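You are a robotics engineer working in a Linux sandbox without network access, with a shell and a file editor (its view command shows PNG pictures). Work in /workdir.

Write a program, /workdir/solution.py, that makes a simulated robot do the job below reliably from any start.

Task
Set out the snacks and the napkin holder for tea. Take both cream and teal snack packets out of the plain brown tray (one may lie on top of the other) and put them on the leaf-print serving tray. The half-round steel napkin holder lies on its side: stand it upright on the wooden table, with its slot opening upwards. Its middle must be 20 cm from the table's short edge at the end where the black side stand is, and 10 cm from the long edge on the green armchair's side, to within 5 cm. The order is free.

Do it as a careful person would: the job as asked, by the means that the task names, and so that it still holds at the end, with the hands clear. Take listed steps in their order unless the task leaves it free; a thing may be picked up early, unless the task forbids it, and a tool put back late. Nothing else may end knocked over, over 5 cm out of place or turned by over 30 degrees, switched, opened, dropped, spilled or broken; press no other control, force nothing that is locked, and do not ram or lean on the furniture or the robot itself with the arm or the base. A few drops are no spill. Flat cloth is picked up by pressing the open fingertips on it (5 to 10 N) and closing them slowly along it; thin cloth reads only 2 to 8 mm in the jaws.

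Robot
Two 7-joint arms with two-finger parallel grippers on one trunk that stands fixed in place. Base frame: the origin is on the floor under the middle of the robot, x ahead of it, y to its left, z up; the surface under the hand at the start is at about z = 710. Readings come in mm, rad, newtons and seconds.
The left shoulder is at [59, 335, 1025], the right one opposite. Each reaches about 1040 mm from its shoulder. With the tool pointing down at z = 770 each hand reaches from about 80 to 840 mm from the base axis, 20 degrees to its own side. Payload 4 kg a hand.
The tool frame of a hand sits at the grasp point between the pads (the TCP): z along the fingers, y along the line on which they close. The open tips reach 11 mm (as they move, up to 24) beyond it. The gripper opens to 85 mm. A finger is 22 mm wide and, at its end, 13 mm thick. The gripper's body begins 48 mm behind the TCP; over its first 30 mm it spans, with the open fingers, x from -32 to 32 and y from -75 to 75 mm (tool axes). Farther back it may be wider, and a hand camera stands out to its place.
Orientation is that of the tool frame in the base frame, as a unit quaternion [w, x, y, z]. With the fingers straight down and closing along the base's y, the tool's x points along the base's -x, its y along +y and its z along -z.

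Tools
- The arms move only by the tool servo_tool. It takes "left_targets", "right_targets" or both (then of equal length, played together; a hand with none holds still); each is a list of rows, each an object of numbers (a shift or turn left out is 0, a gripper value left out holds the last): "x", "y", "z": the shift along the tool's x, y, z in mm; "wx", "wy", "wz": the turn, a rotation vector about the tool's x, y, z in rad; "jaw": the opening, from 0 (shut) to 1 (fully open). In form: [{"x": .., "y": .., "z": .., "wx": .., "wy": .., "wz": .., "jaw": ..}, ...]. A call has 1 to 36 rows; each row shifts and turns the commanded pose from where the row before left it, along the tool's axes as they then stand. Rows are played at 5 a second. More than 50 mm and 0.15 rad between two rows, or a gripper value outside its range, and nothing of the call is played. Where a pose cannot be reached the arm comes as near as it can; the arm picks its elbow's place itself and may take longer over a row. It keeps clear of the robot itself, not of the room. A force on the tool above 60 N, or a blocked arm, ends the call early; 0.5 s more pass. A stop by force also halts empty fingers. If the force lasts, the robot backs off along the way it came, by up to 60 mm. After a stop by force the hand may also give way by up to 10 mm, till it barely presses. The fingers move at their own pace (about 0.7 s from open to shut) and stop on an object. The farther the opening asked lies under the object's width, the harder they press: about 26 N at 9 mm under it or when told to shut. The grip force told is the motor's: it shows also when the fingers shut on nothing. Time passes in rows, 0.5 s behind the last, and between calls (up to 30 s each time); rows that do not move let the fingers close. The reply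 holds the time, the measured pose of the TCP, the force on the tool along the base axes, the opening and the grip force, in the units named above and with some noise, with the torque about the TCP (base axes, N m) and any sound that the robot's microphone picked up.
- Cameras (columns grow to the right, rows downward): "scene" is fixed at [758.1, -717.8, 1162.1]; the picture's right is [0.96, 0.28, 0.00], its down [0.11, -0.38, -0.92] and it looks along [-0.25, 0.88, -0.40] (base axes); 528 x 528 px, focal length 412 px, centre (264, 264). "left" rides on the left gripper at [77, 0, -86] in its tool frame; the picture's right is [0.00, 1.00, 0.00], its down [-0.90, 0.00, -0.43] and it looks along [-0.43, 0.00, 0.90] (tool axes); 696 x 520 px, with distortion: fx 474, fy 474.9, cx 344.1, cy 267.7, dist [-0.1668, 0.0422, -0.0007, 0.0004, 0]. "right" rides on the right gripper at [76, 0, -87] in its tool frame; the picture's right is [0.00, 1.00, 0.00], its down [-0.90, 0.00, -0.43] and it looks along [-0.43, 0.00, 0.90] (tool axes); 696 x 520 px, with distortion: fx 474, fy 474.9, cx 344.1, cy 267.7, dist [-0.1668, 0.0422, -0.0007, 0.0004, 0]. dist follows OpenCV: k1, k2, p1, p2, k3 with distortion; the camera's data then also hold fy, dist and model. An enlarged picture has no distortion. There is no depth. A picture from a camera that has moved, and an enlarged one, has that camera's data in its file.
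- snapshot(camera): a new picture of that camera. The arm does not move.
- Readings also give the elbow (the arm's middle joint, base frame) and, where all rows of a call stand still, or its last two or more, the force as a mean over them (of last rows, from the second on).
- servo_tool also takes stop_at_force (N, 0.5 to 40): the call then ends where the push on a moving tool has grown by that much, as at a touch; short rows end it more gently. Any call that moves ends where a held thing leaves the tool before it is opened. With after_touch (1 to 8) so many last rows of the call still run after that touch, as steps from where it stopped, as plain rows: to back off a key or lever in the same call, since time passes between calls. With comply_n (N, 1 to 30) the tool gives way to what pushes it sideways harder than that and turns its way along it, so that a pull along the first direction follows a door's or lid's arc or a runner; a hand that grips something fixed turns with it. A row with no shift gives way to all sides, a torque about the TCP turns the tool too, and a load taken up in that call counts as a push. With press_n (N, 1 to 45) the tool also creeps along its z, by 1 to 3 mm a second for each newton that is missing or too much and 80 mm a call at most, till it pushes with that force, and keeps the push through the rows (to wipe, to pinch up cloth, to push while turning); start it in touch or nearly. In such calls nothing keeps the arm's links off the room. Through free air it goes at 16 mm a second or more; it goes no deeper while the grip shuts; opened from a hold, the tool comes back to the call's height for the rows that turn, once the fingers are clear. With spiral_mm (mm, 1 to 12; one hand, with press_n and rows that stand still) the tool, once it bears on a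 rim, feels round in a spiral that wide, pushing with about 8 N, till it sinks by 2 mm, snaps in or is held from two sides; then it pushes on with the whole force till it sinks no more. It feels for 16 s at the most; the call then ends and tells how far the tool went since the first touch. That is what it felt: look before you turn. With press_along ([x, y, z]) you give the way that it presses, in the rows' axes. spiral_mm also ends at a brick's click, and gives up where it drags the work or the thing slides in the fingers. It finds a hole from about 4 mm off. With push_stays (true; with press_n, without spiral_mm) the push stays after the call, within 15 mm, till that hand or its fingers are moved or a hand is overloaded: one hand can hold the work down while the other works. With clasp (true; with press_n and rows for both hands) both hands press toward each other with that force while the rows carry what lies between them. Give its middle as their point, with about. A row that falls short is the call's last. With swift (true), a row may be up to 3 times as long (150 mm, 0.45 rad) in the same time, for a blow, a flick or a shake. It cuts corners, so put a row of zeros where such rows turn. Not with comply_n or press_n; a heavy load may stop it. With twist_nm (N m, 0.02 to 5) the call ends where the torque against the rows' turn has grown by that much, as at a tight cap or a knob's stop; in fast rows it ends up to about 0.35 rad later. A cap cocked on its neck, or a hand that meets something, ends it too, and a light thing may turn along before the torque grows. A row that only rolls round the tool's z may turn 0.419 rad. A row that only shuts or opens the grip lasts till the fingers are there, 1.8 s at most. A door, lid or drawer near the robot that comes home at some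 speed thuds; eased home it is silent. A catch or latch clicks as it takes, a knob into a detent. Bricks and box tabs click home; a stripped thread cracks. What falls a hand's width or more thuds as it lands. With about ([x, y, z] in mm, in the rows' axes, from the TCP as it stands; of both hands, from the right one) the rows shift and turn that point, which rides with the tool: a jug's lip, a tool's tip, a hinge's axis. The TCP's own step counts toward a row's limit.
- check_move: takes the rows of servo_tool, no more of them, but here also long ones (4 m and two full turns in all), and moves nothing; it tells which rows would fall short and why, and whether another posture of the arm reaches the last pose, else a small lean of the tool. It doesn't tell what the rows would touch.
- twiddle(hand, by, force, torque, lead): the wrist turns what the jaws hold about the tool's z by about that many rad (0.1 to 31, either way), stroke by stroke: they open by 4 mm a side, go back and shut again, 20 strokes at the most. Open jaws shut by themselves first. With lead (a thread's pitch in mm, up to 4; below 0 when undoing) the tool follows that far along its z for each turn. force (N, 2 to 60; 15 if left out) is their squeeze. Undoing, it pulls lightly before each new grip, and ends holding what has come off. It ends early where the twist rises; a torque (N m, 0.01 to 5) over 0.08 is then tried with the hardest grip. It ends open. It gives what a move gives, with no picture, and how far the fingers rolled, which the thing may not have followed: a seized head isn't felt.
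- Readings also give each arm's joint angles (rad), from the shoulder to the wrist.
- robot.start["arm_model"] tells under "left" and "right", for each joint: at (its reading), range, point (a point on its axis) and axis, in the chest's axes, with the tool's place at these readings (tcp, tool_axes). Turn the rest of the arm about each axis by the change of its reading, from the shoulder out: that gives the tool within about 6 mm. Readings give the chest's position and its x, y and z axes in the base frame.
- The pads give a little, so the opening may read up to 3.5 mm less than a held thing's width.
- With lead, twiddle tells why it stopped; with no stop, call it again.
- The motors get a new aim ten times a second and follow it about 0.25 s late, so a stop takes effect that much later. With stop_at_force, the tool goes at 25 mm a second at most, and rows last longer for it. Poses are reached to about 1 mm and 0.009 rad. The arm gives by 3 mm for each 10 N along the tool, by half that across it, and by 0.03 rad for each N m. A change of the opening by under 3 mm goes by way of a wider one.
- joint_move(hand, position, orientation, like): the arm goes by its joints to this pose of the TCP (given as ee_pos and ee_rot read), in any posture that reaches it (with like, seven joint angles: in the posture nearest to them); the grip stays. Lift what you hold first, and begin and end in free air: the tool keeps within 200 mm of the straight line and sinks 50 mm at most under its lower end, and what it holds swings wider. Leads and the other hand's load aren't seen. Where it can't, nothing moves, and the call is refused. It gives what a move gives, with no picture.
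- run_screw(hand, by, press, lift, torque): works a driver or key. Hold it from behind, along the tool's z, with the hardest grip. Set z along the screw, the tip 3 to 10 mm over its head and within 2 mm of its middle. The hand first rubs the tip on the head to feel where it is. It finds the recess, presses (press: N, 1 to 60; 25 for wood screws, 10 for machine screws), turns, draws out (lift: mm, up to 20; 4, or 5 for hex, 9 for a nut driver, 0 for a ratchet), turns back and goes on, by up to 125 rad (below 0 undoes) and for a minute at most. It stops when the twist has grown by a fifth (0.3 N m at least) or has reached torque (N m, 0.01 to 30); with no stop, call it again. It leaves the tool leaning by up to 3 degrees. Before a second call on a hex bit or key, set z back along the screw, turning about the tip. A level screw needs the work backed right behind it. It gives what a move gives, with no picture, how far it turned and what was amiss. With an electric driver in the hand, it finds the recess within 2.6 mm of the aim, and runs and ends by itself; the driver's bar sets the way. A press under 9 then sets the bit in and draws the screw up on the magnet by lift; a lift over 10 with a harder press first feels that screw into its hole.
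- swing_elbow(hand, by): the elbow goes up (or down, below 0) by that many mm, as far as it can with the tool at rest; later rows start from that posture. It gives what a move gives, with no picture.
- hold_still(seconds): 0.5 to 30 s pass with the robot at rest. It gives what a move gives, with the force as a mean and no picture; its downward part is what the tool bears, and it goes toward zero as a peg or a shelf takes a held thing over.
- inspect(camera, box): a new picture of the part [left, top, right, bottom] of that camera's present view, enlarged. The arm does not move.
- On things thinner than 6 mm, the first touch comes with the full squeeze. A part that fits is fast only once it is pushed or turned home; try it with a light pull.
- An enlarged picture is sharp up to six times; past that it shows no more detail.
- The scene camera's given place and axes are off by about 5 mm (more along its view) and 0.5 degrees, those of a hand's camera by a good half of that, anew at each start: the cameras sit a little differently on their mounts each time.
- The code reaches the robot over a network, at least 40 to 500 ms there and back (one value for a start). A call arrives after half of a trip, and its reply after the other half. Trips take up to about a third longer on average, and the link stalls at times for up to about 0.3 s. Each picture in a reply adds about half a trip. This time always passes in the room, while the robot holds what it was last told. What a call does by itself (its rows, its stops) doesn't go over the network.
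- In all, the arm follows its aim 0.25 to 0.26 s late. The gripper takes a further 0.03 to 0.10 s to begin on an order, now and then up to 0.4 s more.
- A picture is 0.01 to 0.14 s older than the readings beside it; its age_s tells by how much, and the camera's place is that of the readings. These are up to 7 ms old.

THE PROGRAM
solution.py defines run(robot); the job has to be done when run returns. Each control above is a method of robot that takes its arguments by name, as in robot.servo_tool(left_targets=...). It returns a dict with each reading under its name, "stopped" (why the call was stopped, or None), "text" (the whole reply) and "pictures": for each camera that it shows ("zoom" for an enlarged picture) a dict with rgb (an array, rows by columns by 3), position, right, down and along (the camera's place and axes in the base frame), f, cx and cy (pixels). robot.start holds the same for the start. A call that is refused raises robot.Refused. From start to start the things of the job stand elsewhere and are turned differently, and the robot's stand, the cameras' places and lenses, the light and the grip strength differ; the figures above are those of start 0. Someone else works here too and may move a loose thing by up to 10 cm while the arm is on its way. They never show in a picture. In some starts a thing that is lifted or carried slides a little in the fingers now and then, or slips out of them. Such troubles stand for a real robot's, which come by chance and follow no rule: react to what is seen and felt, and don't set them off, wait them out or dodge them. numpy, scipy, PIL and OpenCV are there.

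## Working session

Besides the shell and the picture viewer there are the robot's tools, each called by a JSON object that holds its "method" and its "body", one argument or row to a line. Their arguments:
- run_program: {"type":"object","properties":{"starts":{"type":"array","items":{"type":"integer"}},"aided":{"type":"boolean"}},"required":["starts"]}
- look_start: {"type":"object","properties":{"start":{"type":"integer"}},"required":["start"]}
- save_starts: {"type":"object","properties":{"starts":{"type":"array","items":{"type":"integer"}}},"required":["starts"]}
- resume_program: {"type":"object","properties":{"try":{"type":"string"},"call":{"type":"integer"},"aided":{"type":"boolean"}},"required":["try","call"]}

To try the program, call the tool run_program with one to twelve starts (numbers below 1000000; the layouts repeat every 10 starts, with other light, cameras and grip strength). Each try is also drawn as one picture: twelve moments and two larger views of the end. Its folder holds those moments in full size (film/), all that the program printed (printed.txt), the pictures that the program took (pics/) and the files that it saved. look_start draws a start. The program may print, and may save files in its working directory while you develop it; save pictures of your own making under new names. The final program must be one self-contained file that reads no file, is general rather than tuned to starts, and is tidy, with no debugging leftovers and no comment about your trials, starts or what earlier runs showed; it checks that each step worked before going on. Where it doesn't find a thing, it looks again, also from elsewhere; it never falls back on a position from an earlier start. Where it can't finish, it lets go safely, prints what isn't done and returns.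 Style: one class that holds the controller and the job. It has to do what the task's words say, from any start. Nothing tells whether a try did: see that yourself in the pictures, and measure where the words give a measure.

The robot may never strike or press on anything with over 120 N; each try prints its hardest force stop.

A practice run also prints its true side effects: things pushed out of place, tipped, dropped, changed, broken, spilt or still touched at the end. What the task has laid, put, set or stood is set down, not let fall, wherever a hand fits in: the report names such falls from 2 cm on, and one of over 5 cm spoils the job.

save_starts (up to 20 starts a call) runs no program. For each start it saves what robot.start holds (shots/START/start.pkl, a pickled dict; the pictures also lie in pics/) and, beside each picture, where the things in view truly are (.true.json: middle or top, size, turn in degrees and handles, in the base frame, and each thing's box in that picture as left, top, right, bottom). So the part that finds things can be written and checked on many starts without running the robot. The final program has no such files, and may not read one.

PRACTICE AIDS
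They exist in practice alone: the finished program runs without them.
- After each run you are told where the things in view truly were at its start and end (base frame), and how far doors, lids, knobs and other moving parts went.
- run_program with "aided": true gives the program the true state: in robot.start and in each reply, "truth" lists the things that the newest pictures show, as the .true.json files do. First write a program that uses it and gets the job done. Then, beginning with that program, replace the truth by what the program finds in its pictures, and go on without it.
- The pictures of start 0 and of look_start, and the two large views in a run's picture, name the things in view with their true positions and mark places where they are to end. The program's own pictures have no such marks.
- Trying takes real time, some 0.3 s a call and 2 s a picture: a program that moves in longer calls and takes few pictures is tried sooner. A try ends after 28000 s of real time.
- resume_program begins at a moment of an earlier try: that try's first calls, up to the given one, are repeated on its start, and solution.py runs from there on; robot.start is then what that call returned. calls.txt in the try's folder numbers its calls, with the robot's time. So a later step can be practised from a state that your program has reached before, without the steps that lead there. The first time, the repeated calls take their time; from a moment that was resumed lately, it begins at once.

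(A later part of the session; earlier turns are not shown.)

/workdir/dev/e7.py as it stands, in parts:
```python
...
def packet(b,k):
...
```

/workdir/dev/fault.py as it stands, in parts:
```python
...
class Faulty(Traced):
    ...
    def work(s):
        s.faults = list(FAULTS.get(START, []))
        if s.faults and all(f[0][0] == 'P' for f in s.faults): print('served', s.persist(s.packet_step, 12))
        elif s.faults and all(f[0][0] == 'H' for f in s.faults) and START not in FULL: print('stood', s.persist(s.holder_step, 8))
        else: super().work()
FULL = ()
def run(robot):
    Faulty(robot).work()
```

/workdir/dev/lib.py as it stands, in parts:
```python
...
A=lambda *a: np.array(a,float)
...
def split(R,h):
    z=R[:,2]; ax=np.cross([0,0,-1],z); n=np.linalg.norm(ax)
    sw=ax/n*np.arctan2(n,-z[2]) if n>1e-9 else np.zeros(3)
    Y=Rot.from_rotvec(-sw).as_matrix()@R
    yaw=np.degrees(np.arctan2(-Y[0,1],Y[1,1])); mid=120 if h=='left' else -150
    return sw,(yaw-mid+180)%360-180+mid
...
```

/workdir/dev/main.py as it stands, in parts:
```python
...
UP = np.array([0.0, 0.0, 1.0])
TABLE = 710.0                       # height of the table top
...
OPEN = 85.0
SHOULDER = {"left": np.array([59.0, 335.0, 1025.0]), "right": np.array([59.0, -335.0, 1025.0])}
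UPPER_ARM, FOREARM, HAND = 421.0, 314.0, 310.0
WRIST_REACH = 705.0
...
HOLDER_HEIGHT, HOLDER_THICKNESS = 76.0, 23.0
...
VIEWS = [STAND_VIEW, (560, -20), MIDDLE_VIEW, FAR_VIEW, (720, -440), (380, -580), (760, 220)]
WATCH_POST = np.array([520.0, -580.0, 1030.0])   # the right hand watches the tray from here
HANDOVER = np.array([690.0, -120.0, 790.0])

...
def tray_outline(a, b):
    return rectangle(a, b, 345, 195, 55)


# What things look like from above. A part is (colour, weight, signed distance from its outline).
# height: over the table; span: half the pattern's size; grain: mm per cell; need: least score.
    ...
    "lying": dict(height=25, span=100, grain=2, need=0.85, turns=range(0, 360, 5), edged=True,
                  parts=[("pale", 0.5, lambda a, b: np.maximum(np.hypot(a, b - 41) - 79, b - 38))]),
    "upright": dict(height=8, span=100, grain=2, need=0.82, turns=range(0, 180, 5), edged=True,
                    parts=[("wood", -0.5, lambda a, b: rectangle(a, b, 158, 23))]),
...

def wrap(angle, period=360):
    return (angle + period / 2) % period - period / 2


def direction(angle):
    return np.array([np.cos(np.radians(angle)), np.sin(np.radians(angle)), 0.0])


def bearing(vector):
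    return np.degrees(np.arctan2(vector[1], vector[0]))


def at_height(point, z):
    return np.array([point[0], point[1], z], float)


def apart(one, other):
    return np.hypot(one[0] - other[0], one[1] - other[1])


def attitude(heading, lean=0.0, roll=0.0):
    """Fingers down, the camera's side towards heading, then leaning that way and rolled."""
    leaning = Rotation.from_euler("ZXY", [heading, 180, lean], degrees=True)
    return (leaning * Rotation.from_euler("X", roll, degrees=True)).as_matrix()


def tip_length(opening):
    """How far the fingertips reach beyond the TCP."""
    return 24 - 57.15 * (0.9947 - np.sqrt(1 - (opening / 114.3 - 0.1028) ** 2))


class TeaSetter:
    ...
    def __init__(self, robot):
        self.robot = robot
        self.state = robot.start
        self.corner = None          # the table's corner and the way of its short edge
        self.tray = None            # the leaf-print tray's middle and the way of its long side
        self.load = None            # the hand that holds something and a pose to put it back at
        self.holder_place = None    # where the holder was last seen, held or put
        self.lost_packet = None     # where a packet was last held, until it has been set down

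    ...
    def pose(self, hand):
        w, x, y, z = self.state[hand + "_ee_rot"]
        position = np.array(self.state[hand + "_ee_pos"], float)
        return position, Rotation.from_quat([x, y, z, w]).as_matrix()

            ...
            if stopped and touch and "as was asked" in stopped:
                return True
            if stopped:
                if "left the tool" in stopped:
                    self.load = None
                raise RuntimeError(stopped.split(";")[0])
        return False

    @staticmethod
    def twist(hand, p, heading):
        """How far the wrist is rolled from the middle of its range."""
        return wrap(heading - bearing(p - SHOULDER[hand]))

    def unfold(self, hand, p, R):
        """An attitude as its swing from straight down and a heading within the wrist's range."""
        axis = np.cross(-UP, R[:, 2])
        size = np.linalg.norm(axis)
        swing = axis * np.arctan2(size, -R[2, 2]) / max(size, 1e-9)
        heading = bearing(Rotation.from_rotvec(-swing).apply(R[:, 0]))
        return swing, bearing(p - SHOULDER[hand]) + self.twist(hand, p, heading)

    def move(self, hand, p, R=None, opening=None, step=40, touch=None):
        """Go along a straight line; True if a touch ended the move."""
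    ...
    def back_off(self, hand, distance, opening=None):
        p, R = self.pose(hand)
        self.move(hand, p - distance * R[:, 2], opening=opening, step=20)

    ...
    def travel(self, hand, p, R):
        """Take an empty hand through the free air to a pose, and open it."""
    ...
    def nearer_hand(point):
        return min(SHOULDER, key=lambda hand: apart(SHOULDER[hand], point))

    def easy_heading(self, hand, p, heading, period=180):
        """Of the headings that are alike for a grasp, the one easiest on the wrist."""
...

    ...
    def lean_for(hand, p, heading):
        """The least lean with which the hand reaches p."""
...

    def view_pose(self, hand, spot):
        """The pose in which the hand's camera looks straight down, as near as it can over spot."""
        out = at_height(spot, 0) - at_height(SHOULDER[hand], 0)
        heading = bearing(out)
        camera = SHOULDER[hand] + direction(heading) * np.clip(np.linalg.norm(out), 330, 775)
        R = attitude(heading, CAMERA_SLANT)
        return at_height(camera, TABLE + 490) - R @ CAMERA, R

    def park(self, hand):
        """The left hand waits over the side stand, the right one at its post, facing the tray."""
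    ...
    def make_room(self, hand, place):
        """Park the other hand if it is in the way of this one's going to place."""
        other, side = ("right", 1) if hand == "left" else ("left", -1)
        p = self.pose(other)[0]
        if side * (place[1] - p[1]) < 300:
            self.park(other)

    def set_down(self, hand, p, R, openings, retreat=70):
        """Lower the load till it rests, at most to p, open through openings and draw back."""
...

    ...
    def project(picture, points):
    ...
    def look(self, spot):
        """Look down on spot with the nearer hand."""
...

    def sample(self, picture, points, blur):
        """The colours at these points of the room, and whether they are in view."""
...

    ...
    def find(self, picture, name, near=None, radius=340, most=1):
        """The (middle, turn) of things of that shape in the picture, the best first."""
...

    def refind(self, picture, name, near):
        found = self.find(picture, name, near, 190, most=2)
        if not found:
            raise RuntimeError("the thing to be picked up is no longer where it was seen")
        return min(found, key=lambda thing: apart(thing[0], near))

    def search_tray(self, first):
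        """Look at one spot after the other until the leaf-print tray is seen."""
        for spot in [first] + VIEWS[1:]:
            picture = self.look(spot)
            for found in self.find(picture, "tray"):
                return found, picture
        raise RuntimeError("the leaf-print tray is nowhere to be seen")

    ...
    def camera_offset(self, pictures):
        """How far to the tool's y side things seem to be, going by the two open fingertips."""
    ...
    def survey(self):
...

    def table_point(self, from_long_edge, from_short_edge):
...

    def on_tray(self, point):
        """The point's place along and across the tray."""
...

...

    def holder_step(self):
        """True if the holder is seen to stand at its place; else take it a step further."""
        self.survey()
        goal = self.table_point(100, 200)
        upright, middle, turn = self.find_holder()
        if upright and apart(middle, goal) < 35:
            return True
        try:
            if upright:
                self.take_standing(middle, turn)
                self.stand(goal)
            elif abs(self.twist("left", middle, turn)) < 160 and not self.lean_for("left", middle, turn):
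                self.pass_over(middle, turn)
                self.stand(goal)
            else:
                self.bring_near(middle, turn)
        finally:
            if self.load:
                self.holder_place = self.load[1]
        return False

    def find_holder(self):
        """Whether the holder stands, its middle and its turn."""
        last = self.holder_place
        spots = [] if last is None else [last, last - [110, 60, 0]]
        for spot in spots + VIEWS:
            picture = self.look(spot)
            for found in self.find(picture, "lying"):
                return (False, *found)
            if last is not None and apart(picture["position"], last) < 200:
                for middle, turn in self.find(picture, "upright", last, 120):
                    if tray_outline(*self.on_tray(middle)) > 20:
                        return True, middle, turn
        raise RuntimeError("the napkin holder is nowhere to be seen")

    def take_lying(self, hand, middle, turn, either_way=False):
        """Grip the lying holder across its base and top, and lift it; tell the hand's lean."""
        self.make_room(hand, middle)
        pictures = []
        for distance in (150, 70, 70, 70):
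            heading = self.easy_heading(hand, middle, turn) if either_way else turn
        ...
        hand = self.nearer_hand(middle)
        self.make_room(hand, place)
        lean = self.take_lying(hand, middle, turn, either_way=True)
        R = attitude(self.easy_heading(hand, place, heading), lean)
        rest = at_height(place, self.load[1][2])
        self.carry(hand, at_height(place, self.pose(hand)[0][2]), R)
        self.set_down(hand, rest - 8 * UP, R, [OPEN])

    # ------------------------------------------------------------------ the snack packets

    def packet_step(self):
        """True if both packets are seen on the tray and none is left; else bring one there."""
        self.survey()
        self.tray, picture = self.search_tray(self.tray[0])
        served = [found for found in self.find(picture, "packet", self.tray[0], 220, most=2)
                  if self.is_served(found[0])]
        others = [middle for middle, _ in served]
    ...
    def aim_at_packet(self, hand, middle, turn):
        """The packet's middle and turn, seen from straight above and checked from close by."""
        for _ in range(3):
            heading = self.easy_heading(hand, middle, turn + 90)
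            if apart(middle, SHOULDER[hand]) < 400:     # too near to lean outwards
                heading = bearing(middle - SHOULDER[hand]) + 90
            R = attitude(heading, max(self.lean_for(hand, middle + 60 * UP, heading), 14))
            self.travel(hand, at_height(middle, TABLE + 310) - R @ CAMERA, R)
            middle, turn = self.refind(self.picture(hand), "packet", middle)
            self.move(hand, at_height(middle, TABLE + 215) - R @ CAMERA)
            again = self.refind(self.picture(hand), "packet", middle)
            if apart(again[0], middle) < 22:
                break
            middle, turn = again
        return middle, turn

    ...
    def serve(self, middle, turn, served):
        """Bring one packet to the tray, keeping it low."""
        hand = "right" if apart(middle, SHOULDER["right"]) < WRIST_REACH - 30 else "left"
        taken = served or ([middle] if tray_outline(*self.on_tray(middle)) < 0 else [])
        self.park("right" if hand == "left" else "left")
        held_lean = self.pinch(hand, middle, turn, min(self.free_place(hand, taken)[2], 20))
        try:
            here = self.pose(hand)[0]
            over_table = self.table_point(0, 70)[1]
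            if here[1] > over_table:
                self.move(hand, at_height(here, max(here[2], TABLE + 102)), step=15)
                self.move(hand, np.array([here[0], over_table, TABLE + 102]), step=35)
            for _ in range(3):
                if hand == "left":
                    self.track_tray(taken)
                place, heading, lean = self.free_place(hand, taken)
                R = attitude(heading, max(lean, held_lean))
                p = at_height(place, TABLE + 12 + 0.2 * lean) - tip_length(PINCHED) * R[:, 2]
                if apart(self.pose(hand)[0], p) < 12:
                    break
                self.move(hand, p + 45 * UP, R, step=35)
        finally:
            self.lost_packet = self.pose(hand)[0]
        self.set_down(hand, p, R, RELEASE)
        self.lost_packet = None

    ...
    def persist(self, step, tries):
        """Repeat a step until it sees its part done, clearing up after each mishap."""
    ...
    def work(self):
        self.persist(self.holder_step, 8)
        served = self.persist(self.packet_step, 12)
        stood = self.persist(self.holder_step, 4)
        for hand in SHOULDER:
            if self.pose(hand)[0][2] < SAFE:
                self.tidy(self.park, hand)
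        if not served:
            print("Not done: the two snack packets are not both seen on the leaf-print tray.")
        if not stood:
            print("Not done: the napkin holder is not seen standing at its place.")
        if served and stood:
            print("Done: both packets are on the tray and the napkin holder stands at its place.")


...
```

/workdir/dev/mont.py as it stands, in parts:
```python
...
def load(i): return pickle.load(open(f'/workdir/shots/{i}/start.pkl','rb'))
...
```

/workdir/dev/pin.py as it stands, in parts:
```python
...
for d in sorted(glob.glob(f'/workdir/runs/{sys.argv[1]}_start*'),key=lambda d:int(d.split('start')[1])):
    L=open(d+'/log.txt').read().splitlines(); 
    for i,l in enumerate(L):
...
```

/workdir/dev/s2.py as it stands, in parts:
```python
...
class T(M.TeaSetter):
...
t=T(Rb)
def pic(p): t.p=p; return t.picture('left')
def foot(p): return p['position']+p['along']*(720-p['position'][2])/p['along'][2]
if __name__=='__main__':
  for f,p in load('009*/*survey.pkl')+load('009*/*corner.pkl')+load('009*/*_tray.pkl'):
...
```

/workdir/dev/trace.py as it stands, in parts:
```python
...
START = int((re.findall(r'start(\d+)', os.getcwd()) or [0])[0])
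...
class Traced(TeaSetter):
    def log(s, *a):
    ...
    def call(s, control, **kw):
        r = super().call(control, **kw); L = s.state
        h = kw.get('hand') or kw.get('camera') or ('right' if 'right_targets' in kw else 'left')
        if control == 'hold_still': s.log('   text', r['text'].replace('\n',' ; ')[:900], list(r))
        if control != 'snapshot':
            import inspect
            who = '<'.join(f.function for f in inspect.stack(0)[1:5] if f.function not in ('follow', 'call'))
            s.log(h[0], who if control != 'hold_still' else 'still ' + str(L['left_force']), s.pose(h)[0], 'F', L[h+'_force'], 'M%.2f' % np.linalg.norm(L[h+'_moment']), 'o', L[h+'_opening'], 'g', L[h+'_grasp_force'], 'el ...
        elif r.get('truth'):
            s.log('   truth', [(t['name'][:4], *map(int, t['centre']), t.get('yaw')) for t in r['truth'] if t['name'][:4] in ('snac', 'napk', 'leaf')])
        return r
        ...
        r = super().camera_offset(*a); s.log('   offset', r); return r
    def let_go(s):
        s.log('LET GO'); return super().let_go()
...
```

```bash
cd /workdir/dev; cp main.py main_v1.py; python - <<'E'
s=open('main.py').read()
def rep(a,b):
    global s
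    assert s.count(a)==1,a
    s=s.replace(a,b)
rep('''def wrap(angle''','''def holder_rim():
    """Points round the lying holder's base and arch, and the way outwards at each."""
    angles = np.linspace(-1.45, 1.45, 48)
    arch = np.column_stack([np.sin(angles), -np.cos(angles), 0 * angles])
    base = np.array([(a, HOLDER_HEIGHT / 2, 0) for a in np.linspace(-72, 72, 32)])
    return np.vstack([79 * arch + [0, 41, 0], base]), np.vstack([arch, [(0, 1, 0)] * len(base)])


def wrap(angle''')
rep('''    def search_tray(self, first):''','''    def rim_score(self, pictures, middles, axes, gap):
        """How well the holder's silhouette, at each of these poses, follows edges in the pictures."""
        points, outward = (part @ axes.transpose(0, 2, 1) for part in holder_rim())
        points, score = points + middles[:, None], 0
        for picture in pictures:
            # Towards the camera it is the lower face that borders on the background.
            facing = np.sign(((picture["position"] - points) * outward).sum(2, keepdims=True))
            rim = points - facing * HOLDER_THICKNESS / 2 * axes[:, None, :, 2]
            both = np.concatenate([rim - gap * outward, rim + gap * outward])
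            colours, seen = self.sample(picture, both, 0.6 + gap / 2)
            inner, outer = np.split(np.log(colours + 10), 2)
            step = np.linalg.norm(inner - outer, axis=2)
            tint = [np.abs(side[..., 0] - side[..., 2]) for side in (inner, outer)]
            fit = step / (step + 0.25) + np.clip(tint[1] - tint[0], -0.5, 0.5)
            score = score + (fit * np.split(seen, 2)[1]).mean(1) / len(pictures)
        return score

    def fit_holder(self, pictures, middle, axes, shift, turn):
        """The holder's middle and axes, searched for within shift and turn along its own axes."""
        chance = np.random.default_rng(0)
        mean, spread = np.zeros(6), np.diag(np.r_[shift, np.radians(turn)] ** 2)
        for gap in np.geomspace(7, 1, 24):
            poses = chance.multivariate_normal(mean, spread, 500)
            score = self.rim_score(pictures, middle + poses[:, :3] @ axes.T,
                                   axes @ Rotation.from_rotvec(poses[:, 3:]).as_matrix(), gap)
            best = poses[np.argsort(score)[-50:]]
            mean, spread = best.mean(0), 0.6 * spread + 0.5 * np.cov(best.T)
        self.last_score = score.max()
        return middle + axes @ mean[:3], axes @ Rotation.from_rotvec(mean[3:]).as_matrix()

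    def search_tray(self, first):''')
open('main.py','w').write(s)
E
cat > h1.py <<'E'
from s2 import *
import re,cv2
from scipy.spatial.transform import Rotation
def axes_of(turn): return Rotation.from_euler('z',turn,degrees=True).as_matrix()
def draw(q,m,ax):
    im=(255*(q['rgb'][...,::-1]/255.)**.75).astype(np.uint8).copy()
    for z,c in ((11.5,(0,0,255)),(-11.5,(0,255,0))):
        u,v=t.project(q,m+(M.holder_rim()[0]+[0,0,z])@ax.T)
        for a,b in zip(u,v): cv2.circle(im,(int(round(a)),int(round(b))),2,c,-1)
    return im
if __name__=='__main__':
  for d in sorted(glob.glob('/workdir/runs/01[68]_start*')):
    L=open(d+'/log.txt').read()
    f=re.findall(r'find (\d+) lying .*\[\((.*)\)\]',L)[:3]
    P=[pic(pickle.load(open(f'{d}/x{int(n):02d}.pkl','rb'))) for n,_ in f]
    off=float(re.findall(r'offset (.*)',L)[0])
    m0,a0=eval(f[0][1]); m0=A(m0[0],m0[1],724); ax=axes_of(a0)
    true=A(621 if m0[0]>596 else 571,304 if m0[1]<330 else 354,725); T=axes_of(219)
    t0=time.time(); m,a=t.fit_holder(P[2:],m0,ax,(5,5,0),(0,0,4)); dt=time.time()-t0; s=t.last_score
    old=t.find(P[2],'lying',m0,40)[0][0]
    m6,a6=t.fit_holder(P,m0,ax,(12,12,18),(14,14,7))
    e=lambda m:((m-true)@T+[0,off,0]).round(1)
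    print(d[-3:],'old',e(old)[:2],'new',e(m)[:2],round(M.bearing(a[:,0])%360-219,1),round(s,2),'6dof',e(m6),Rotation.from_matrix(T.T@a6).as_rotvec(degrees=True).round(0),round(t.last_score,2),round(dt,1))
E
python h1.py
```

```text
t60 old [0.6 0.3] new [1.3 0.6] -0.3 1.2 6dof [ 2.6  0.8 -0.5] [-4.  4.  1.] 0.94 0.8
t61 old [-1.3  0.6] new [-1.2  0.4] -0.3 1.25 6dof [-0.8  0.5 -0. ] [-1.  1. -0.] 0.93 0.8
t62 old [2.5 0.3] new [3.4 0.7] -0.2 1.06 6dof [3.9 0.3 4. ] [-8.  1.  0.] 0.95 0.7
t63 old [-0.1 -0.3] new [1.7 0.3] -0.2 1.0 6dof [3.1 1.1 4.5] [-20.   5.   2.] 1.04 0.7
t64 old [-1.9  0.2] new [-1.1  0.5] -0.3 1.03 6dof [0.7 0.8 2.3] [-1.  2.  0.] 1.08 0.7
t65 old [-3.3  0.9] new [2.4 1. ] -0.3 0.87 6dof [2.6 1.  3.1] [4. 3. 0.] 1.05 0.7
t66 old [-5.   0.8] new [0.3 0.8] -0.4 0.79 6dof [1.5 0.9 3.3] [4. 2. 0.] 1.08 0.8
t67 old [-2.7  0.2] new [-2.3  0.3] -0.3 1.15 6dof [ 0.2  0.5 -0.2] [-7.  6.  1.] 0.95 0.6
t68 old [-3.4 -0.5] new [0.6 0.2] -0.4 0.86 6dof [ 2.6 -0.2  2.2] [-2.  3.  0.] 0.94 0.8
t69 old [-1.3  0.5] new [0.1 0.7] -0.2 1.09 6dof [1.5 0.3 2.8] [-2.  0.  0.] 1.1 0.7
t70 old [-0.8  0.3] new [4.7 0.5] -0.2 0.92 6dof [ 5.1 -0.1  4.4] [-0.  0.  0.] 1.01 0.7
t71 old [2.2 0.7] new [1.5 0.6] -0.4 0.98 6dof [-1.   1.4 -1.9] [-18.   3.   0.] 1.02 0.5
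120 old [-0.5  0.4] new [-0.4  0.2] -0.6 1.22 6dof [0.2 0.4 0.4] [-3.  1. -0.] 1.06 0.5
121 old [-2.9  0.4] new [-1.4  0.7] -0.3 1.07 6dof [-0.3  0.4  3.4] [-3. -1. -0.] 1.03 0.6
122 old [1.4 0.4] new [1.  0.4] 0.1 1.24 6dof [ 1.5  1.  -2. ] [2. 2. 0.] 1.11 0.6
123 old [-5.8  0.7] new [-2.7  1.2] -0.1 0.94 6dof [-1.7  0.8  3.9] [-1.  1.  0.] 0.97 0.8
124 old [ 0.3 -0.5] new [ 0.1 -0.3] -0.4 1.23 6dof [ 1.   0.6 -1.3] [4. 3. 0.] 1.03 0.7
125 old [0.4 0.1] new [2.8 0.5] -0.2 0.98 6dof [4.5 0.3 2.4] [-4.  3.  0.] 0.91 0.7
127 old [ 2.  -0.1] new [1.8 0.2] -0.3 1.24 6dof [ 2.8  1.1 -0.8] [-17.   6.   2.] 0.89 0.7
128 old [0.1 0.5] new [0.4 0.7] -0.2 1.14 6dof [1.5 1.1 0.9] [-1.  2.  0.] 1.09 0.7
129 old [4.7 2.6] new [5.  3.1] -0.6 0.86 6dof [ 3.3  0.3 12. ] [-8.  1. -0.] 0.97 0.6
130 old [-3.6  0.5] new [-1.1  0.7] -0.4 1.03 6dof [0.2 0.4 3.5] [-0. -0. -0.] 1.13 0.7
133 old [-1.2  0.4] new [-1.4  0.4] -0.3 1.11 6dof [-1.7  0.9 -3.1] [ 0.  1. -0.] 1.1 0.7
143 old [-4.   1.7] new [4.1 1.7] -0.2 0.83 6dof [4.3 1.  6.1] [-9.  3.  1.] 1.0 0.7
```

```bash
cd /workdir/dev; python - <<'E'
s=open('main.py').read()
def rep(a,b):
    global s
    assert s.count(a)==1,a
    s=s.replace(a,b)
a=s.index('    def holder_step(self):'); b=s.index('    # ------------------------------------------------------------------ the snack packets')
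s=s[:a]+'''    def holder_step(self):
        """True if the holder is seen to stand where it was set; else take it a step further."""
        self.survey()
        goal = self.table_point(100, 200)
        upright, middle, turn = self.find_holder()
        if upright and self.holder_set and apart(middle, goal) < 35:
            return True
        self.holder_set = False
        givers = [hand for hand in SHOULDER if apart(middle, SHOULDER[hand]) < WRIST_REACH
                  and abs(self.twist(hand, middle, turn + GIVING_TURN[hand])) < 160]
        try:
            if upright:
                self.stand(self.take_standing(middle, turn), goal)
            elif givers:
                self.stand(self.pass_over(givers[0], middle, turn), goal)
            else:
                self.bring_near(middle, turn)
        finally:
            if self.load:
                self.holder_place = self.load[1]
        return False

    def find_holder(self):
        """Whether the holder stands, its middle and its turn."""
        last = self.holder_place
        spots = [] if last is None else [last, last - [110, 60, 0]]
        for spot in spots + VIEWS:
            picture = self.look(spot)
            for found in self.find(picture, "lying"):
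                return (False, *found)
            if last is not None and apart(picture["position"], last) < 200:
                for middle, turn in self.find(picture, "upright", last, 120):
                    if tray_outline(*self.on_tray(middle)) > 20:
                        return True, middle, turn
                for found in self.find(picture, "leaning", last, 120):
                    return (False, *found)
        raise RuntimeError("the napkin holder is nowhere to be seen")

    def take_lying(self, hand, middle, turn, heading, lean=0):
        """Grip the lying holder across its base and top, however it is tilted, and lift it."""
        self.make_room(hand, middle)
        R, pictures = attitude(heading, lean), []
        for go, side in ((self.travel, 70), (self.move, -70)):
            go(hand, self.within_reach(hand, middle - 170 * R[:, 2] + side * R[:, 1], R), R)
            pictures.append(self.picture(hand))
        middle, axes = self.fit_holder(pictures, middle, level(turn), (12, 12, 18), (14, 14, 7))
        if middle[2] < TABLE + 22 and axes[2, 2] > np.cos(np.radians(8)):
            middle, axes = at_height(middle, TABLE + 14), level(bearing(axes[:, 0]))
        grip = attitude(heading - turn, lean)
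        for nudge in (0, 3, -3):
            self.move(hand, middle - 70 * (axes @ grip)[:, 2], axes @ grip, step=30)
            pictures.append(self.picture(hand))
            middle, axes = self.fit_holder(pictures[-1:], middle, axes, (5, 5, 0), (0, 0, 3))
            R, normal = axes @ grip, axes[:, 2]
            tips = (middle + (nudge - self.camera_offset(pictures)) * R[:, 1]
                    - (8 - 11 * np.sin(np.radians(lean))) * normal)
            p = tips - tip_length(HOLDER_HEIGHT) * R[:, 2]
            self.move(hand, p + 32 * normal, R, step=20)
            self.move(hand, p, R, step=4, touch=4)
            if (self.pose(hand)[0] - p) @ normal < 8:
                break
        else:
            raise RuntimeError("the fingers do not get down beside the napkin holder")
        if self.grip(hand, 76, 68, 60) < HOLDER_HEIGHT - 8:
            raise RuntimeError("the fingers missed the napkin holder")
        self.load = (hand, *self.pose(hand))
        self.carry(hand, at_height(p, max(TABLE + 85, p[2] + 45)), step=15)

    def carry(self, hand, p, R=None, step=35):
        """Move with the holder, minding where it is should it slip out."""
        width = self.state[hand + "_opening"]
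        try:
            self.move(hand, p, R, step=step)
        finally:
            self.holder_place = self.pose(hand)[0]
        if self.state[hand + "_opening"] < width - 8:
            self.load = None
            raise RuntimeError("the napkin holder slipped out")

    @staticmethod
    def face_grip(middle, axes):
        """A hand's pose on the holder's faces; axes: along its base, its up, across."""
        slant = np.sqrt(0.5)
        R = axes @ np.array([[slant, 0, slant], [slant, 0, -slant], [0, 1, 0]])
        return middle + axes @ [-48, -3, 0], R

    def standing_grip(self, place, heading):
        along = direction(heading)
        axes = np.column_stack([along, UP, np.cross(along, UP)])
        return self.face_grip(at_height(place, TABLE + HOLDER_HEIGHT / 2), axes)

    def close_on_faces(self, hand, p, R):
        self.move(hand, p - 45 * R[:, 2], R, opening=52)
        if self.move(hand, p, R, step=5, touch=5):
            raise RuntimeError("a finger met the napkin holder's edge")
        if not 16 < self.grip(hand, 34, 21, 8) < 32:
            raise RuntimeError(f"the {hand} hand did not get hold of the napkin holder")

    def pass_over(self, giver, middle, turn):
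        """One hand picks the holder up and shows its faces to the other; tell which has it."""
        taker, side = OTHER[giver], SIDE[giver]
        shown = attitude(8 * side, roll=-45 * side)
        p, R = self.face_grip(HANDOVER, shown * [1, side, side])
        ready = p - 220 * R[:, 2]
        if side * (middle[1] - ready[1]) > 300:
            self.make_room(taker, ready)
            self.travel(taker, ready, R)
        self.take_lying(giver, middle, turn, turn + GIVING_TURN[giver])
        here, now = self.pose(giver)
        way = min(self.table_point(0, 70)[1] - here[1], 0) * np.array([0, 1, 0])
        if way.any():
            # End first over the brown tray's rim, where it would otherwise topple if it slipped.
            heading = self.unfold(giver, here, now)[1]
            heading += wrap(self.corner[1] + 90 - heading, 180)
            self.carry(giver, here + way / 4, attitude(heading))
            self.carry(giver, here + way)
        self.carry(giver, HANDOVER - 4 * shown[:, 2], shown)
        self.travel(taker, ready, R)
        self.close_on_faces(taker, p, R)
        self.grip(giver, OPEN)
        self.load = (taker, *self.standing_grip(HANDOVER + [130, 0, 0], 15 * side))
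        self.back_off(giver, 120)
        return taker

    def take_standing(self, middle, turn):
        """Lift the upright holder by its faces; tell which hand has it."""
        hand = min(SHOULDER, key=lambda hand: abs(wrap(self.twist(hand, middle, turn), 180)))
        p, R = self.standing_grip(middle, self.easy_heading(hand, middle, turn))
        self.make_room(hand, p)
        self.travel(hand, p - 190 * R[:, 2], R)
        for middle, turn in self.find(self.picture(hand), "upright", middle, 120):
            p, R = self.standing_grip(middle, self.easy_heading(hand, middle, turn))
        self.close_on_faces(hand, p, R)
        self.load = (hand, p, R)
        self.carry(hand, p + 30 * UP, step=10)
        return hand

    def stand(self, hand, goal):
        p, R = self.standing_grip(goal, bearing(goal - SHOULDER[hand]))
        self.carry(hand, p + 28 * UP, R)
        self.holder_place = goal
        self.set_down(hand, p - 8 * UP, R, [26, 34, 43, 52], retreat=130)
        self.holder_set = True

    def bring_near(self, middle, turn):
        """Lay the holder within the nearer hand's reach, turned to suit its wrist."""
        hand = self.nearer_hand(middle)
        heading = self.easy_heading(hand, middle, turn)
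        lean = self.lean_for(hand, middle, heading)
        reach = min(apart(middle, SHOULDER[hand]), WRIST_REACH - 30)
        outwards = bearing(middle - SHOULDER[hand])
        for outwards in outwards + SIDE[hand] * np.arange(0, 30, 2):
            place = SHOULDER[hand] + reach * direction(outwards)
            if tray_outline(*self.on_tray(place)) > 95:
                break
        self.take_lying(hand, middle, turn, heading, lean)
        R = attitude(outwards + np.copysign(35, self.twist(hand, middle, heading)), lean)
        self.carry(hand, at_height(place, self.pose(hand)[0][2]), R)
        self.set_down(hand, at_height(place, TABLE + 12), R, [OPEN])

'''+s[b:]
rep('''        self.last_score = score.max()
''','''        self.last_score = score.max()
        if score.max() < 0.55:
            raise RuntimeError("the napkin holder is no longer where it was seen")
''')
rep('''    def view_pose(self''','''    @staticmethod
    def within_reach(hand, p, R):
        """The place nearest to p that the hand reaches in this attitude."""
        wrist = p - HAND * R[:, 2] - SHOULDER[hand]
        return p - wrist * max(1 - (WRIST_REACH + 15) / np.linalg.norm(wrist), 0)

    def view_pose(self''')
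rep('''def tip_length''','''def level(turn):
    return Rotation.from_euler("z", turn, degrees=True).as_matrix()


def tip_length''')
rep('''UPPER_ARM, FOREARM''' + ''', HAND = ''','''OTHER, SIDE = {"left": "right", "right": "left"}, {"left": 1, "right": -1}
UPPER_ARM, FOREARM, HAND = ''')
rep('''HANDOVER = np.array([690.0, -120.0, 790.0])''','''HANDOVER = np.array([690.0, -120.0, 802.0])
GIVING_TURN = {"left": 0, "right": 180}          # puts the holder's arch on top at the handover''')
rep('''        other, side = ("right", 1) if hand == "left" else ("left", -1)
        p = self.pose(other)[0]
        if side * (place[1] - p[1]) < 300:
            self.park(other)
''','''        if SIDE[hand] * (place[1] - self.pose(OTHER[hand])[0][1]) < 300:
            self.park(OTHER[hand])
''')
rep('''self.park("right" if hand == "left" else "left")''','''self.park(OTHER[hand])''')
rep('''parts=[("pale", 0.5, lambda a, b: np.maximum(np.hypot(a, b - 41) - 79, b - 38))]),
''','''parts=[("pale", 0.5, holder_outline)]),
    "leaning": dict(height=42, span=100, grain=2, need=0.72, turns=range(0, 360, 5), edged=True,
                    parts=[("pale", 0.5, holder_outline)]),
''')
rep('''# What things look like from above.''','''def holder_outline(a, b):
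    return np.maximum(np.hypot(a, b - 41) - 79, b - HOLDER_HEIGHT / 2)


# What things look like from above.''')
rep('''        self.lost_packet = None     # where''','''        self.holder_set = False     # whether it has been set down at its place, not let fall
        self.lost_packet = None     # where''')
rep('''        self.persist(self.holder_step, 8)
        served = self.persist(self.packet_step, 12)
        stood = self.persist(self.holder_step, 4)
''','''        self.persist(self.packet_step, 12)
        self.persist(self.holder_step, 12)
        served = self.persist(self.packet_step, 4)
        stood = self.persist(self.holder_step, 4)
''')
rep('''    def refind(self, picture, name, near):
        found = self.find(picture, name, near, 190, most=2)
        if not found:
            raise RuntimeError("the thing to be picked up is no longer where it was seen")
        return min(found, key=lambda thing: apart(thing[0], near))
''','''    def refind_packet(self, hand, near):
        found = self.find(self.picture(hand), "packet", near, 190, most=2)
        if not found:
            raise RuntimeError("the snack packet is no longer where it was seen")
        return min(found, key=lambda packet: apart(packet[0], near))
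''')
s=s.replace('self.refind(self.picture(hand), "packet", middle)','self.refind_packet(hand, middle)')
open('main.py','w').write(s)
s=open('trace.py').read()
rep('''    def let_go(s):''','''    def fit_holder(s, P, m0, a0, *a):
        try:
            m, ax = super().fit_holder(P, m0, a0, *a)
        except RuntimeError:
            s.log('   fit', [p['n'] for p in P], 'FAILED %.2f' % s.last_score); raise
        s.log('   fit', [p['n'] for p in P], '%.2f' % s.last_score, m.round(1).tolist(), Rotation.from_matrix(ax).as_euler('ZYX', degrees=True).round(1).tolist(), 'from', m0.round().tolist(), round(bearing(a0[:, 0])))
        return m, ax
    def let_go(s):''')
rep("        if control == 'hold_still': s.log('   text', r['text'].replace('\\n',' ; ')[:900], list(r))\n","        if control == 'hold_still': s.log('   weight', r['left_mean force'][2], r['right_mean force'][2])\n")
open('trace.py','w').write(s)
s=open('fault.py').read()
rep("print('stood', s.persist(s.holder_step, 8))","print('stood', s.persist(s.holder_step, 5))")
rep("and START not in FULL","and START in SHORT")
rep("FULL = ()\n","SHORT = ()\n")
open('fault.py','w').write(s)
E
grep -o "left_mean force[^;]*;\|right_mean force[^;]*;" ../runs/017_start102/log.txt | head -3
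cat > f1.py <<'E'
FAULTS = {150: [('Hy', 150)], 151: [('Hy', 110)], 152: [('Hy', 75)], 153: [('Hy', 45)], 154: [('Hy', 10)], 155: [('Hy', -30)],
          163: [('Hh', 60)], 157: [('Hh', 8)], 158: [('Hr', 170)], 159: [('Hr', 70)], 173: [('Hy', -65)]}
E
cat main.py trace.py fault.py f1.py > ../solution.py; python -m pyflakes ../solution.py 2>&1 | head; python -c "import ast;ast.parse(open('../solution.py').read())"
```

```text
left_mean force: [-0.29, -0.18, -1.2] ;
right_mean force: [0.12, 0.12, 0.1] ;
left_mean force: [-0.09, 0.27, -0.3] ;
python3.13: No module named pyflakes
```

{"method": "run_program", "body": {
  "starts": [150,151,152,153,154,155,163,157,158,159,173],
  "aided": true
}}

```text
start 150: the program ran to its end; ended at 251 s after 110 calls; force stops 0; side effects: none; picture: runs/019_start150/film.png
truly, at the start (base frame, mm): snack packet middle [661.0, 178.0, 742.0], turned 89.0 degrees; serving tray top [436.0, -147.0, 713.0], turned -179.0 degrees; snack packet middle [661.0, 177.0, 723.0], turned 90.0 degrees; napkin holder middle [621.0, 304.0, 725.0], turned 39.0 degrees; leaf-print serving tray middle [436.0, -147.0, 718.0], turned -179.0 degrees; brown tray middle [722.0, 230.0, 731.0], turned -90.0 degrees; tea cup middle [776.0, 232.0, 743.0], turned 10.0 degrees; tea cup middle [820.0, 277.0, 743.0], turned -92.0 degrees; tea cup middle [824.0, 205.0, 743.0], turned 80.0 degrees
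truly, at the end (base frame, mm): snack packet middle [392.0, -143.0, 724.0]; serving tray top [436.0, -147.0, 713.0], turned -179.0 degrees; snack packet middle [525.0, -140.0, 726.0]; napkin holder middle [869.0, -150.0, 748.0], turned -167.0 degrees; brown tray middle [722.0, 230.0, 731.0], turned -90.0 degrees; tea cup middle [776.0, 232.0, 743.0], turned 10.0 degrees; tea cup middle [820.0, 277.0, 743.0], turned -92.0 degrees; tea cup middle [824.0, 205.0, 743.0], turned 80.0 degrees; tea cup middle [866.0, 251.0, 743.0], turned 87.0 degrees
Trying again: injected slip
Done: both packets are on the tray and the napkin holder stands at its place.

start 151: the program ran to its end; ended at 254 s after 110 calls; force stops 0; side effects: none; picture: runs/019_start151/film.png
truly, at the start (base frame, mm): snack packet middle [611.0, 178.0, 742.0], turned 89.0 degrees; serving tray top [326.0, -312.0, 713.0], turned -80.0 degrees; snack packet middle [611.0, 177.0, 723.0], turned 90.0 degrees; napkin holder middle [571.0, 304.0, 725.0], turned 39.0 degrees; brown tray middle [672.0, 230.0, 731.0], turned -90.0 degrees; leaf-print serving tray middle [326.0, -312.0, 718.0], turned -80.0 degrees; tea cup middle [726.0, 232.0, 743.0], turned 10.0 degrees; tea cup middle [774.0, 205.0, 743.0], turned 80.0 degrees; tea cup middle [770.0, 277.0, 743.0], turned -92.0 degrees; tea cup middle [816.0, 251.0, 743.0], turned 87.0 degrees
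truly, at the end (base frame, mm): snack packet middle [346.0, -377.0, 725.0]; serving tray top [326.0, -312.0, 713.0], turned -80.0 degrees; snack packet middle [323.0, -256.0, 726.0]; napkin holder middle [838.0, -154.0, 748.0], turned -167.0 degrees; tea cup middle [726.0, 232.0, 743.0], turned 10.0 degrees; brown tray middle [672.0, 230.0, 731.0], turned -90.0 degrees; tea cup middle [770.0, 277.0, 743.0], turned -92.0 degrees; tea cup middle [774.0, 205.0, 743.0], turned 80.0 degrees; tea cup middle [816.0, 251.0, 743.0], turned 87.0 degrees
Trying again: injected slip
Done: both packets are on the tray and the napkin holder stands at its place.

start 152: the program ran to its end; ended at 293 s after 124 calls; force stops 0; side effects: none; picture: runs/019_start152/film.png
truly, at the start (base frame, mm): snack packet middle [611.0, 228.0, 742.0], turned 89.0 degrees; serving tray top [380.0, -209.0, 713.0], turned 82.0 degrees; snack packet middle [611.0, 227.0, 723.0], turned 90.0 degrees; napkin holder middle [571.0, 354.0, 725.0], turned 39.0 degrees; leaf-print serving tray middle [380.0, -209.0, 718.0], turned 82.0 degrees; brown tray middle [672.0, 280.0, 731.0], turned -90.0 degrees; tea cup middle [726.0, 282.0, 743.0], turned 10.0 degrees; tea cup middle [770.0, 327.0, 743.0], turned -92.0 degrees; tea cup middle [774.0, 255.0, 743.0], turned 80.0 degrees
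truly, at the end (base frame, mm): snack packet middle [369.0, -264.0, 725.0]; serving tray top [380.0, -209.0, 713.0], turned 82.0 degrees; snack packet middle [381.0, -126.0, 726.0]; napkin holder middle [828.0, -107.0, 748.0], turned -163.0 degrees; tea cup middle [726.0, 282.0, 743.0], turned 10.0 degrees; brown tray middle [672.0, 280.0, 731.0], turned -90.0 degrees; tea cup middle [774.0, 255.0, 743.0], turned 80.0 degrees; tea cup middle [770.0, 327.0, 743.0], turned -92.0 degrees; tea cup middle [816.0, 301.0, 743.0], turned 87.0 degrees
Trying again: the napkin holder is no longer where it was seen
Trying again: injected slip
Done: both packets are on the tray and the napkin holder stands at its place.

start 153: the program ran to its end; ended at 335 s after 152 calls; force stops 0; side effects: none; picture: runs/019_start153/film.png
truly, at the start (base frame, mm): snack packet middle [661.0, 178.0, 742.0], turned 89.0 degrees; serving tray top [544.0, -134.0, 713.0], turned -177.0 degrees; snack packet middle [661.0, 177.0, 723.0], turned 90.0 degrees; napkin holder middle [621.0, 304.0, 725.0], turned 39.0 degrees; leaf-print serving tray middle [544.0, -134.0, 718.0], turned -177.0 degrees; brown tray middle [722.0, 230.0, 731.0], turned -90.0 degrees; tea cup middle [776.0, 232.0, 743.0], turned 10.0 degrees
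truly, at the end (base frame, mm): snack packet middle [480.0, -128.0, 726.0]; serving tray top [544.0, -134.0, 713.0], turned -177.0 degrees; snack packet middle [608.0, -125.0, 725.0]; napkin holder middle [872.0, -153.0, 748.0], turned -168.0 degrees; brown tray middle [722.0, 230.0, 731.0], turned -90.0 degrees; tea cup middle [776.0, 232.0, 743.0], turned 10.0 degrees; tea cup middle [820.0, 278.0, 743.0], turned -92.0 degrees; tea cup middle [824.0, 205.0, 743.0], turned 80.0 degrees; leaf-print serving tray middle [544.0, -134.0, 718.0], turned -177.0 degrees; tea cup middle [866.0, 251.0, 743.0], turned 87.0 degrees
Trying again: stopped in row 6 (left hand): the held thing left the tool
Trying again: stopped in row 6 (left hand): the held thing left the tool
Trying again: stopped in row 6 (left hand): the held thing left the tool
Trying again: injected slip
Done: both packets are on the tray and the napkin holder stands at its place.

start 154: the program ran to its end; ended at 305 s after 112 calls; force stops 0; side effects: none; picture: runs/019_start154/film.png
truly, at the start (base frame, mm): snack packet middle [661.0, 178.0, 742.0], turned 89.0 degrees; serving tray top [399.0, -288.0, 713.0], turned -75.0 degrees; snack packet middle [661.0, 177.0, 723.0], turned 90.0 degrees; napkin holder middle [621.0, 304.0, 725.0], turned 39.0 degrees; leaf-print serving tray middle [399.0, -288.0, 718.0], turned -75.0 degrees; brown tray middle [722.0, 230.0, 731.0], turned -90.0 degrees; tea cup middle [776.0, 232.0, 743.0], turned 10.0 degrees
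truly, at the end (base frame, mm): snack packet middle [422.0, -353.0, 725.0]; serving tray top [399.0, -288.0, 713.0], turned -75.0 degrees; snack packet middle [368.0, -234.0, 723.0]; napkin holder middle [886.0, -153.0, 748.0], turned -167.0 degrees; brown tray middle [722.0, 230.0, 731.0], turned -90.0 degrees; tea cup middle [776.0, 232.0, 743.0], turned 10.0 degrees; tea cup middle [820.0, 277.0, 743.0], turned -92.0 degrees; tea cup middle [824.0, 205.0, 743.0], turned 80.0 degrees; tea cup middle [866.0, 251.0, 743.0], turned 87.0 degrees
Trying again: injected slip
Done: both packets are on the tray and the napkin holder stands at its place.

start 155: the program ran to its end; ended at 283 s after 112 calls; force stops 0; side effects: none; picture: runs/019_start155/film.png
truly, at the start (base frame, mm): snack packet middle [611.0, 178.0, 742.0], turned 89.0 degrees; serving tray top [315.0, -451.0, 713.0], turned -90.0 degrees; snack packet middle [611.0, 177.0, 723.0], turned 90.0 degrees; napkin holder middle [571.0, 304.0, 725.0], turned 39.0 degrees; table top [701.0, -720.0, 710.0], turned -90.0 degrees; brown tray middle [672.0, 230.0, 731.0], turned -90.0 degrees; tea cup middle [726.0, 232.0, 743.0], turned 10.0 degrees; placemat middle [657.0, -525.0, 710.0]; tea cup middle [774.0, 205.0, 743.0], turned 80.0 degrees; tea cup middle [770.0, 277.0, 743.0], turned -92.0 degrees; leaf-print serving tray middle [315.0, -451.0, 718.0], turned -90.0 degrees; tea cup middle [816.0, 251.0, 743.0], turned 87.0 degrees
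truly, at the end (base frame, mm): snack packet middle [311.0, -512.0, 726.0]; serving tray top [315.0, -451.0, 713.0], turned -90.0 degrees; snack packet middle [317.0, -377.0, 724.0]; napkin holder middle [828.0, -151.0, 748.0], turned -167.0 degrees; tea cup middle [726.0, 232.0, 743.0], turned 10.0 degrees; brown tray middle [672.0, 230.0, 731.0], turned -90.0 degrees; tea cup middle [770.0, 277.0, 743.0], turned -92.0 degrees; tea cup middle [774.0, 205.0, 743.0], turned 80.0 degrees; tea cup middle [816.0, 251.0, 743.0], turned 87.0 degrees
Trying again: injected slip
Done: both packets are on the tray and the napkin holder stands at its place.

start 163: the program ran to its end; ended at 316 s after 129 calls; force stops 0; side effects: none; picture: runs/019_start163/film.png
truly, at the start (base frame, mm): snack packet middle [661.0, 178.0, 742.0], turned 89.0 degrees; serving tray top [544.0, -134.0, 713.0], turned -177.0 degrees; snack packet middle [661.0, 177.0, 723.0], turned 90.0 degrees; napkin holder middle [621.0, 304.0, 725.0], turned 39.0 degrees; leaf-print serving tray middle [544.0, -134.0, 718.0], turned -177.0 degrees; brown tray middle [722.0, 231.0, 731.0], turned -90.0 degrees; tea cup middle [776.0, 233.0, 743.0], turned 10.0 degrees
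truly, at the end (base frame, mm): snack packet middle [479.0, -127.0, 726.0]; serving tray top [544.0, -134.0, 713.0], turned -177.0 degrees; snack packet middle [616.0, -148.0, 723.0]; napkin holder middle [881.0, -155.0, 748.0], turned -31.0 degrees; brown tray middle [722.0, 230.0, 731.0], turned -90.0 degrees; tea cup middle [776.0, 233.0, 743.0], turned 10.0 degrees; tea cup middle [820.0, 278.0, 743.0], turned -92.0 degrees; tea cup middle [824.0, 205.0, 743.0], turned 80.0 degrees; leaf-print serving tray middle [544.0, -134.0, 718.0], turned -177.0 degrees; tea cup middle [865.0, 251.0, 743.0], turned 87.0 degrees
Trying again: stopped in row 8 (left hand): the held thing left the tool
Trying again: injected slip
Done: both packets are on the tray and the napkin holder stands at its place.

start 157: the program ran to its end; ended at 402 s after 174 calls; force stops 0; side effects: none; picture: runs/019_start157/film.png
truly, at the start (base frame, mm): snack packet middle [661.0, 178.0, 742.0], turned 89.0 degrees; serving tray top [437.0, -159.0, 713.0], turned 89.0 degrees; snack packet middle [661.0, 177.0, 723.0], turned 90.0 degrees; napkin holder middle [621.0, 304.0, 725.0], turned 39.0 degrees; leaf-print serving tray middle [437.0, -159.0, 718.0], turned 89.0 degrees; brown tray middle [722.0, 230.0, 731.0], turned -90.0 degrees; tea cup middle [776.0, 232.0, 743.0], turned 10.0 degrees; placemat middle [707.0, -525.0, 710.0]; tea cup middle [820.0, 277.0, 743.0], turned -92.0 degrees; tea cup middle [824.0, 205.0, 743.0], turned 80.0 degrees; tea cup middle [866.0, 251.0, 743.0], turned 87.0 degrees
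truly, at the end (base frame, mm): snack packet middle [447.0, -216.0, 725.0]; serving tray top [437.0, -159.0, 713.0], turned 89.0 degrees; snack packet middle [435.0, -83.0, 723.0]; napkin holder middle [885.0, -152.0, 748.0], turned -31.0 degrees; brown tray middle [722.0, 230.0, 731.0], turned -90.0 degrees; tea cup middle [776.0, 232.0, 743.0], turned 10.0 degrees; tea cup middle [820.0, 278.0, 743.0], turned -92.0 degrees; tea cup middle [824.0, 205.0, 743.0], turned 80.0 degrees; tea cup middle [866.0, 251.0, 743.0], turned 87.0 degrees
Trying again: stopped in row 8 (left hand): the held thing left the tool
Trying again: the napkin holder slipped out
Trying again: stopped in row 4 (left hand): the held thing left the tool
Trying again: injected slip
Done: both packets are on the tray and the napkin holder stands at its place.

start 158: the program ran to its end; ended at 275 s after 117 calls; force stops 0; side effects: none; picture: runs/019_start158/film.png
truly, at the start (base frame, mm): snack packet middle [611.0, 228.0, 742.0], turned 89.0 degrees; serving tray top [390.0, -161.0, 713.0], turned 88.0 degrees; snack packet middle [611.0, 227.0, 723.0], turned 90.0 degrees; napkin holder middle [571.0, 354.0, 725.0], turned 39.0 degrees; leaf-print serving tray middle [390.0, -161.0, 718.0], turned 88.0 degrees; brown tray middle [672.0, 281.0, 731.0], turned -90.0 degrees; tea cup middle [726.0, 283.0, 743.0], turned 10.0 degrees; placemat middle [658.0, -475.0, 710.0]; tea cup middle [770.0, 328.0, 743.0], turned -92.0 degrees
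truly, at the end (base frame, mm): snack packet middle [391.0, -213.0, 726.0]; serving tray top [390.0, -161.0, 713.0], turned 88.0 degrees; snack packet middle [392.0, -79.0, 726.0]; napkin holder middle [833.0, -94.0, 748.0], turned -163.0 degrees; tea cup middle [726.0, 283.0, 743.0], turned 10.0 degrees; brown tray middle [672.0, 281.0, 731.0], turned -90.0 degrees; tea cup middle [774.0, 255.0, 743.0], turned 80.0 degrees; tea cup middle [770.0, 328.0, 743.0], turned -92.0 degrees; tea cup middle [815.0, 301.0, 743.0], turned 87.0 degrees
Trying again: the napkin holder is no longer where it was seen
Trying again: injected slip
Done: both packets are on the tray and the napkin holder stands at its place.

start 159: the program ran to its end; ended at 248 s after 107 calls; force stops 0; side effects: none; picture: runs/019_start159/film.png
truly, at the start (base frame, mm): snack packet middle [611.0, 228.0, 742.0], turned 89.0 degrees; serving tray top [342.0, -347.0, 713.0], turned -78.0 degrees; snack packet middle [611.0, 227.0, 723.0], turned 90.0 degrees; napkin holder middle [571.0, 354.0, 725.0], turned 39.0 degrees; brown tray middle [672.0, 280.0, 731.0], turned -90.0 degrees; tea cup middle [726.0, 282.0, 743.0], turned 10.0 degrees; tea cup middle [774.0, 255.0, 743.0], turned 80.0 degrees; leaf-print serving tray middle [342.0, -347.0, 718.0], turned -78.0 degrees; tea cup middle [770.0, 327.0, 743.0], turned -92.0 degrees; tea cup middle [816.0, 301.0, 743.0], turned 87.0 degrees
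truly, at the end (base frame, mm): snack packet middle [353.0, -408.0, 725.0]; serving tray top [342.0, -347.0, 713.0], turned -78.0 degrees; snack packet middle [316.0, -283.0, 724.0]; napkin holder middle [837.0, -101.0, 748.0], turned -163.0 degrees; tea cup middle [726.0, 282.0, 743.0], turned 10.0 degrees; brown tray middle [672.0, 280.0, 731.0], turned -90.0 degrees; tea cup middle [774.0, 255.0, 743.0], turned 80.0 degrees; tea cup middle [770.0, 327.0, 743.0], turned -92.0 degrees; tea cup middle [816.0, 301.0, 743.0], turned 87.0 degrees
Trying again: injected slip
Done: both packets are on the tray and the napkin holder stands at its place.

start 173: the program ran to its end; ended at 287 s after 127 calls; force stops 0; side effects: none; picture: runs/019_start173/film.png
truly, at the start (base frame, mm): snack packet middle [661.0, 178.0, 742.0], turned 89.0 degrees; serving tray top [544.0, -134.0, 713.0], turned -177.0 degrees; snack packet middle [661.0, 177.0, 723.0], turned 90.0 degrees; napkin holder middle [621.0, 304.0, 725.0], turned 39.0 degrees; leaf-print serving tray middle [544.0, -134.0, 718.0], turned -177.0 degrees; brown tray middle [722.0, 230.0, 731.0], turned -90.0 degrees; tea cup middle [776.0, 232.0, 743.0], turned 10.0 degrees; tea cup middle [820.0, 277.0, 743.0], turned -92.0 degrees; tea cup middle [824.0, 205.0, 743.0], turned 80.0 degrees; tea cup middle [866.0, 251.0, 743.0], turned 87.0 degrees
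truly, at the end (base frame, mm): snack packet middle [474.0, -135.0, 726.0]; serving tray top [544.0, -134.0, 713.0], turned -177.0 degrees; snack packet middle [617.0, -130.0, 726.0]; napkin holder middle [879.0, -152.0, 748.0], turned -167.0 degrees; brown tray middle [722.0, 230.0, 731.0], turned -90.0 degrees; tea cup middle [776.0, 232.0, 743.0], turned 10.0 degrees; tea cup middle [820.0, 277.0, 743.0], turned -92.0 degrees; tea cup middle [824.0, 205.0, 743.0], turned 80.0 degrees; leaf-print serving tray middle [544.0, -134.0, 718.0], turned -177.0 degrees; tea cup middle [865.0, 251.0, 743.0], turned 87.0 degrees
Trying again: the napkin holder slipped out
Trying again: injected slip
Done: both packets are on the tray and the napkin holder stands at its place.
```

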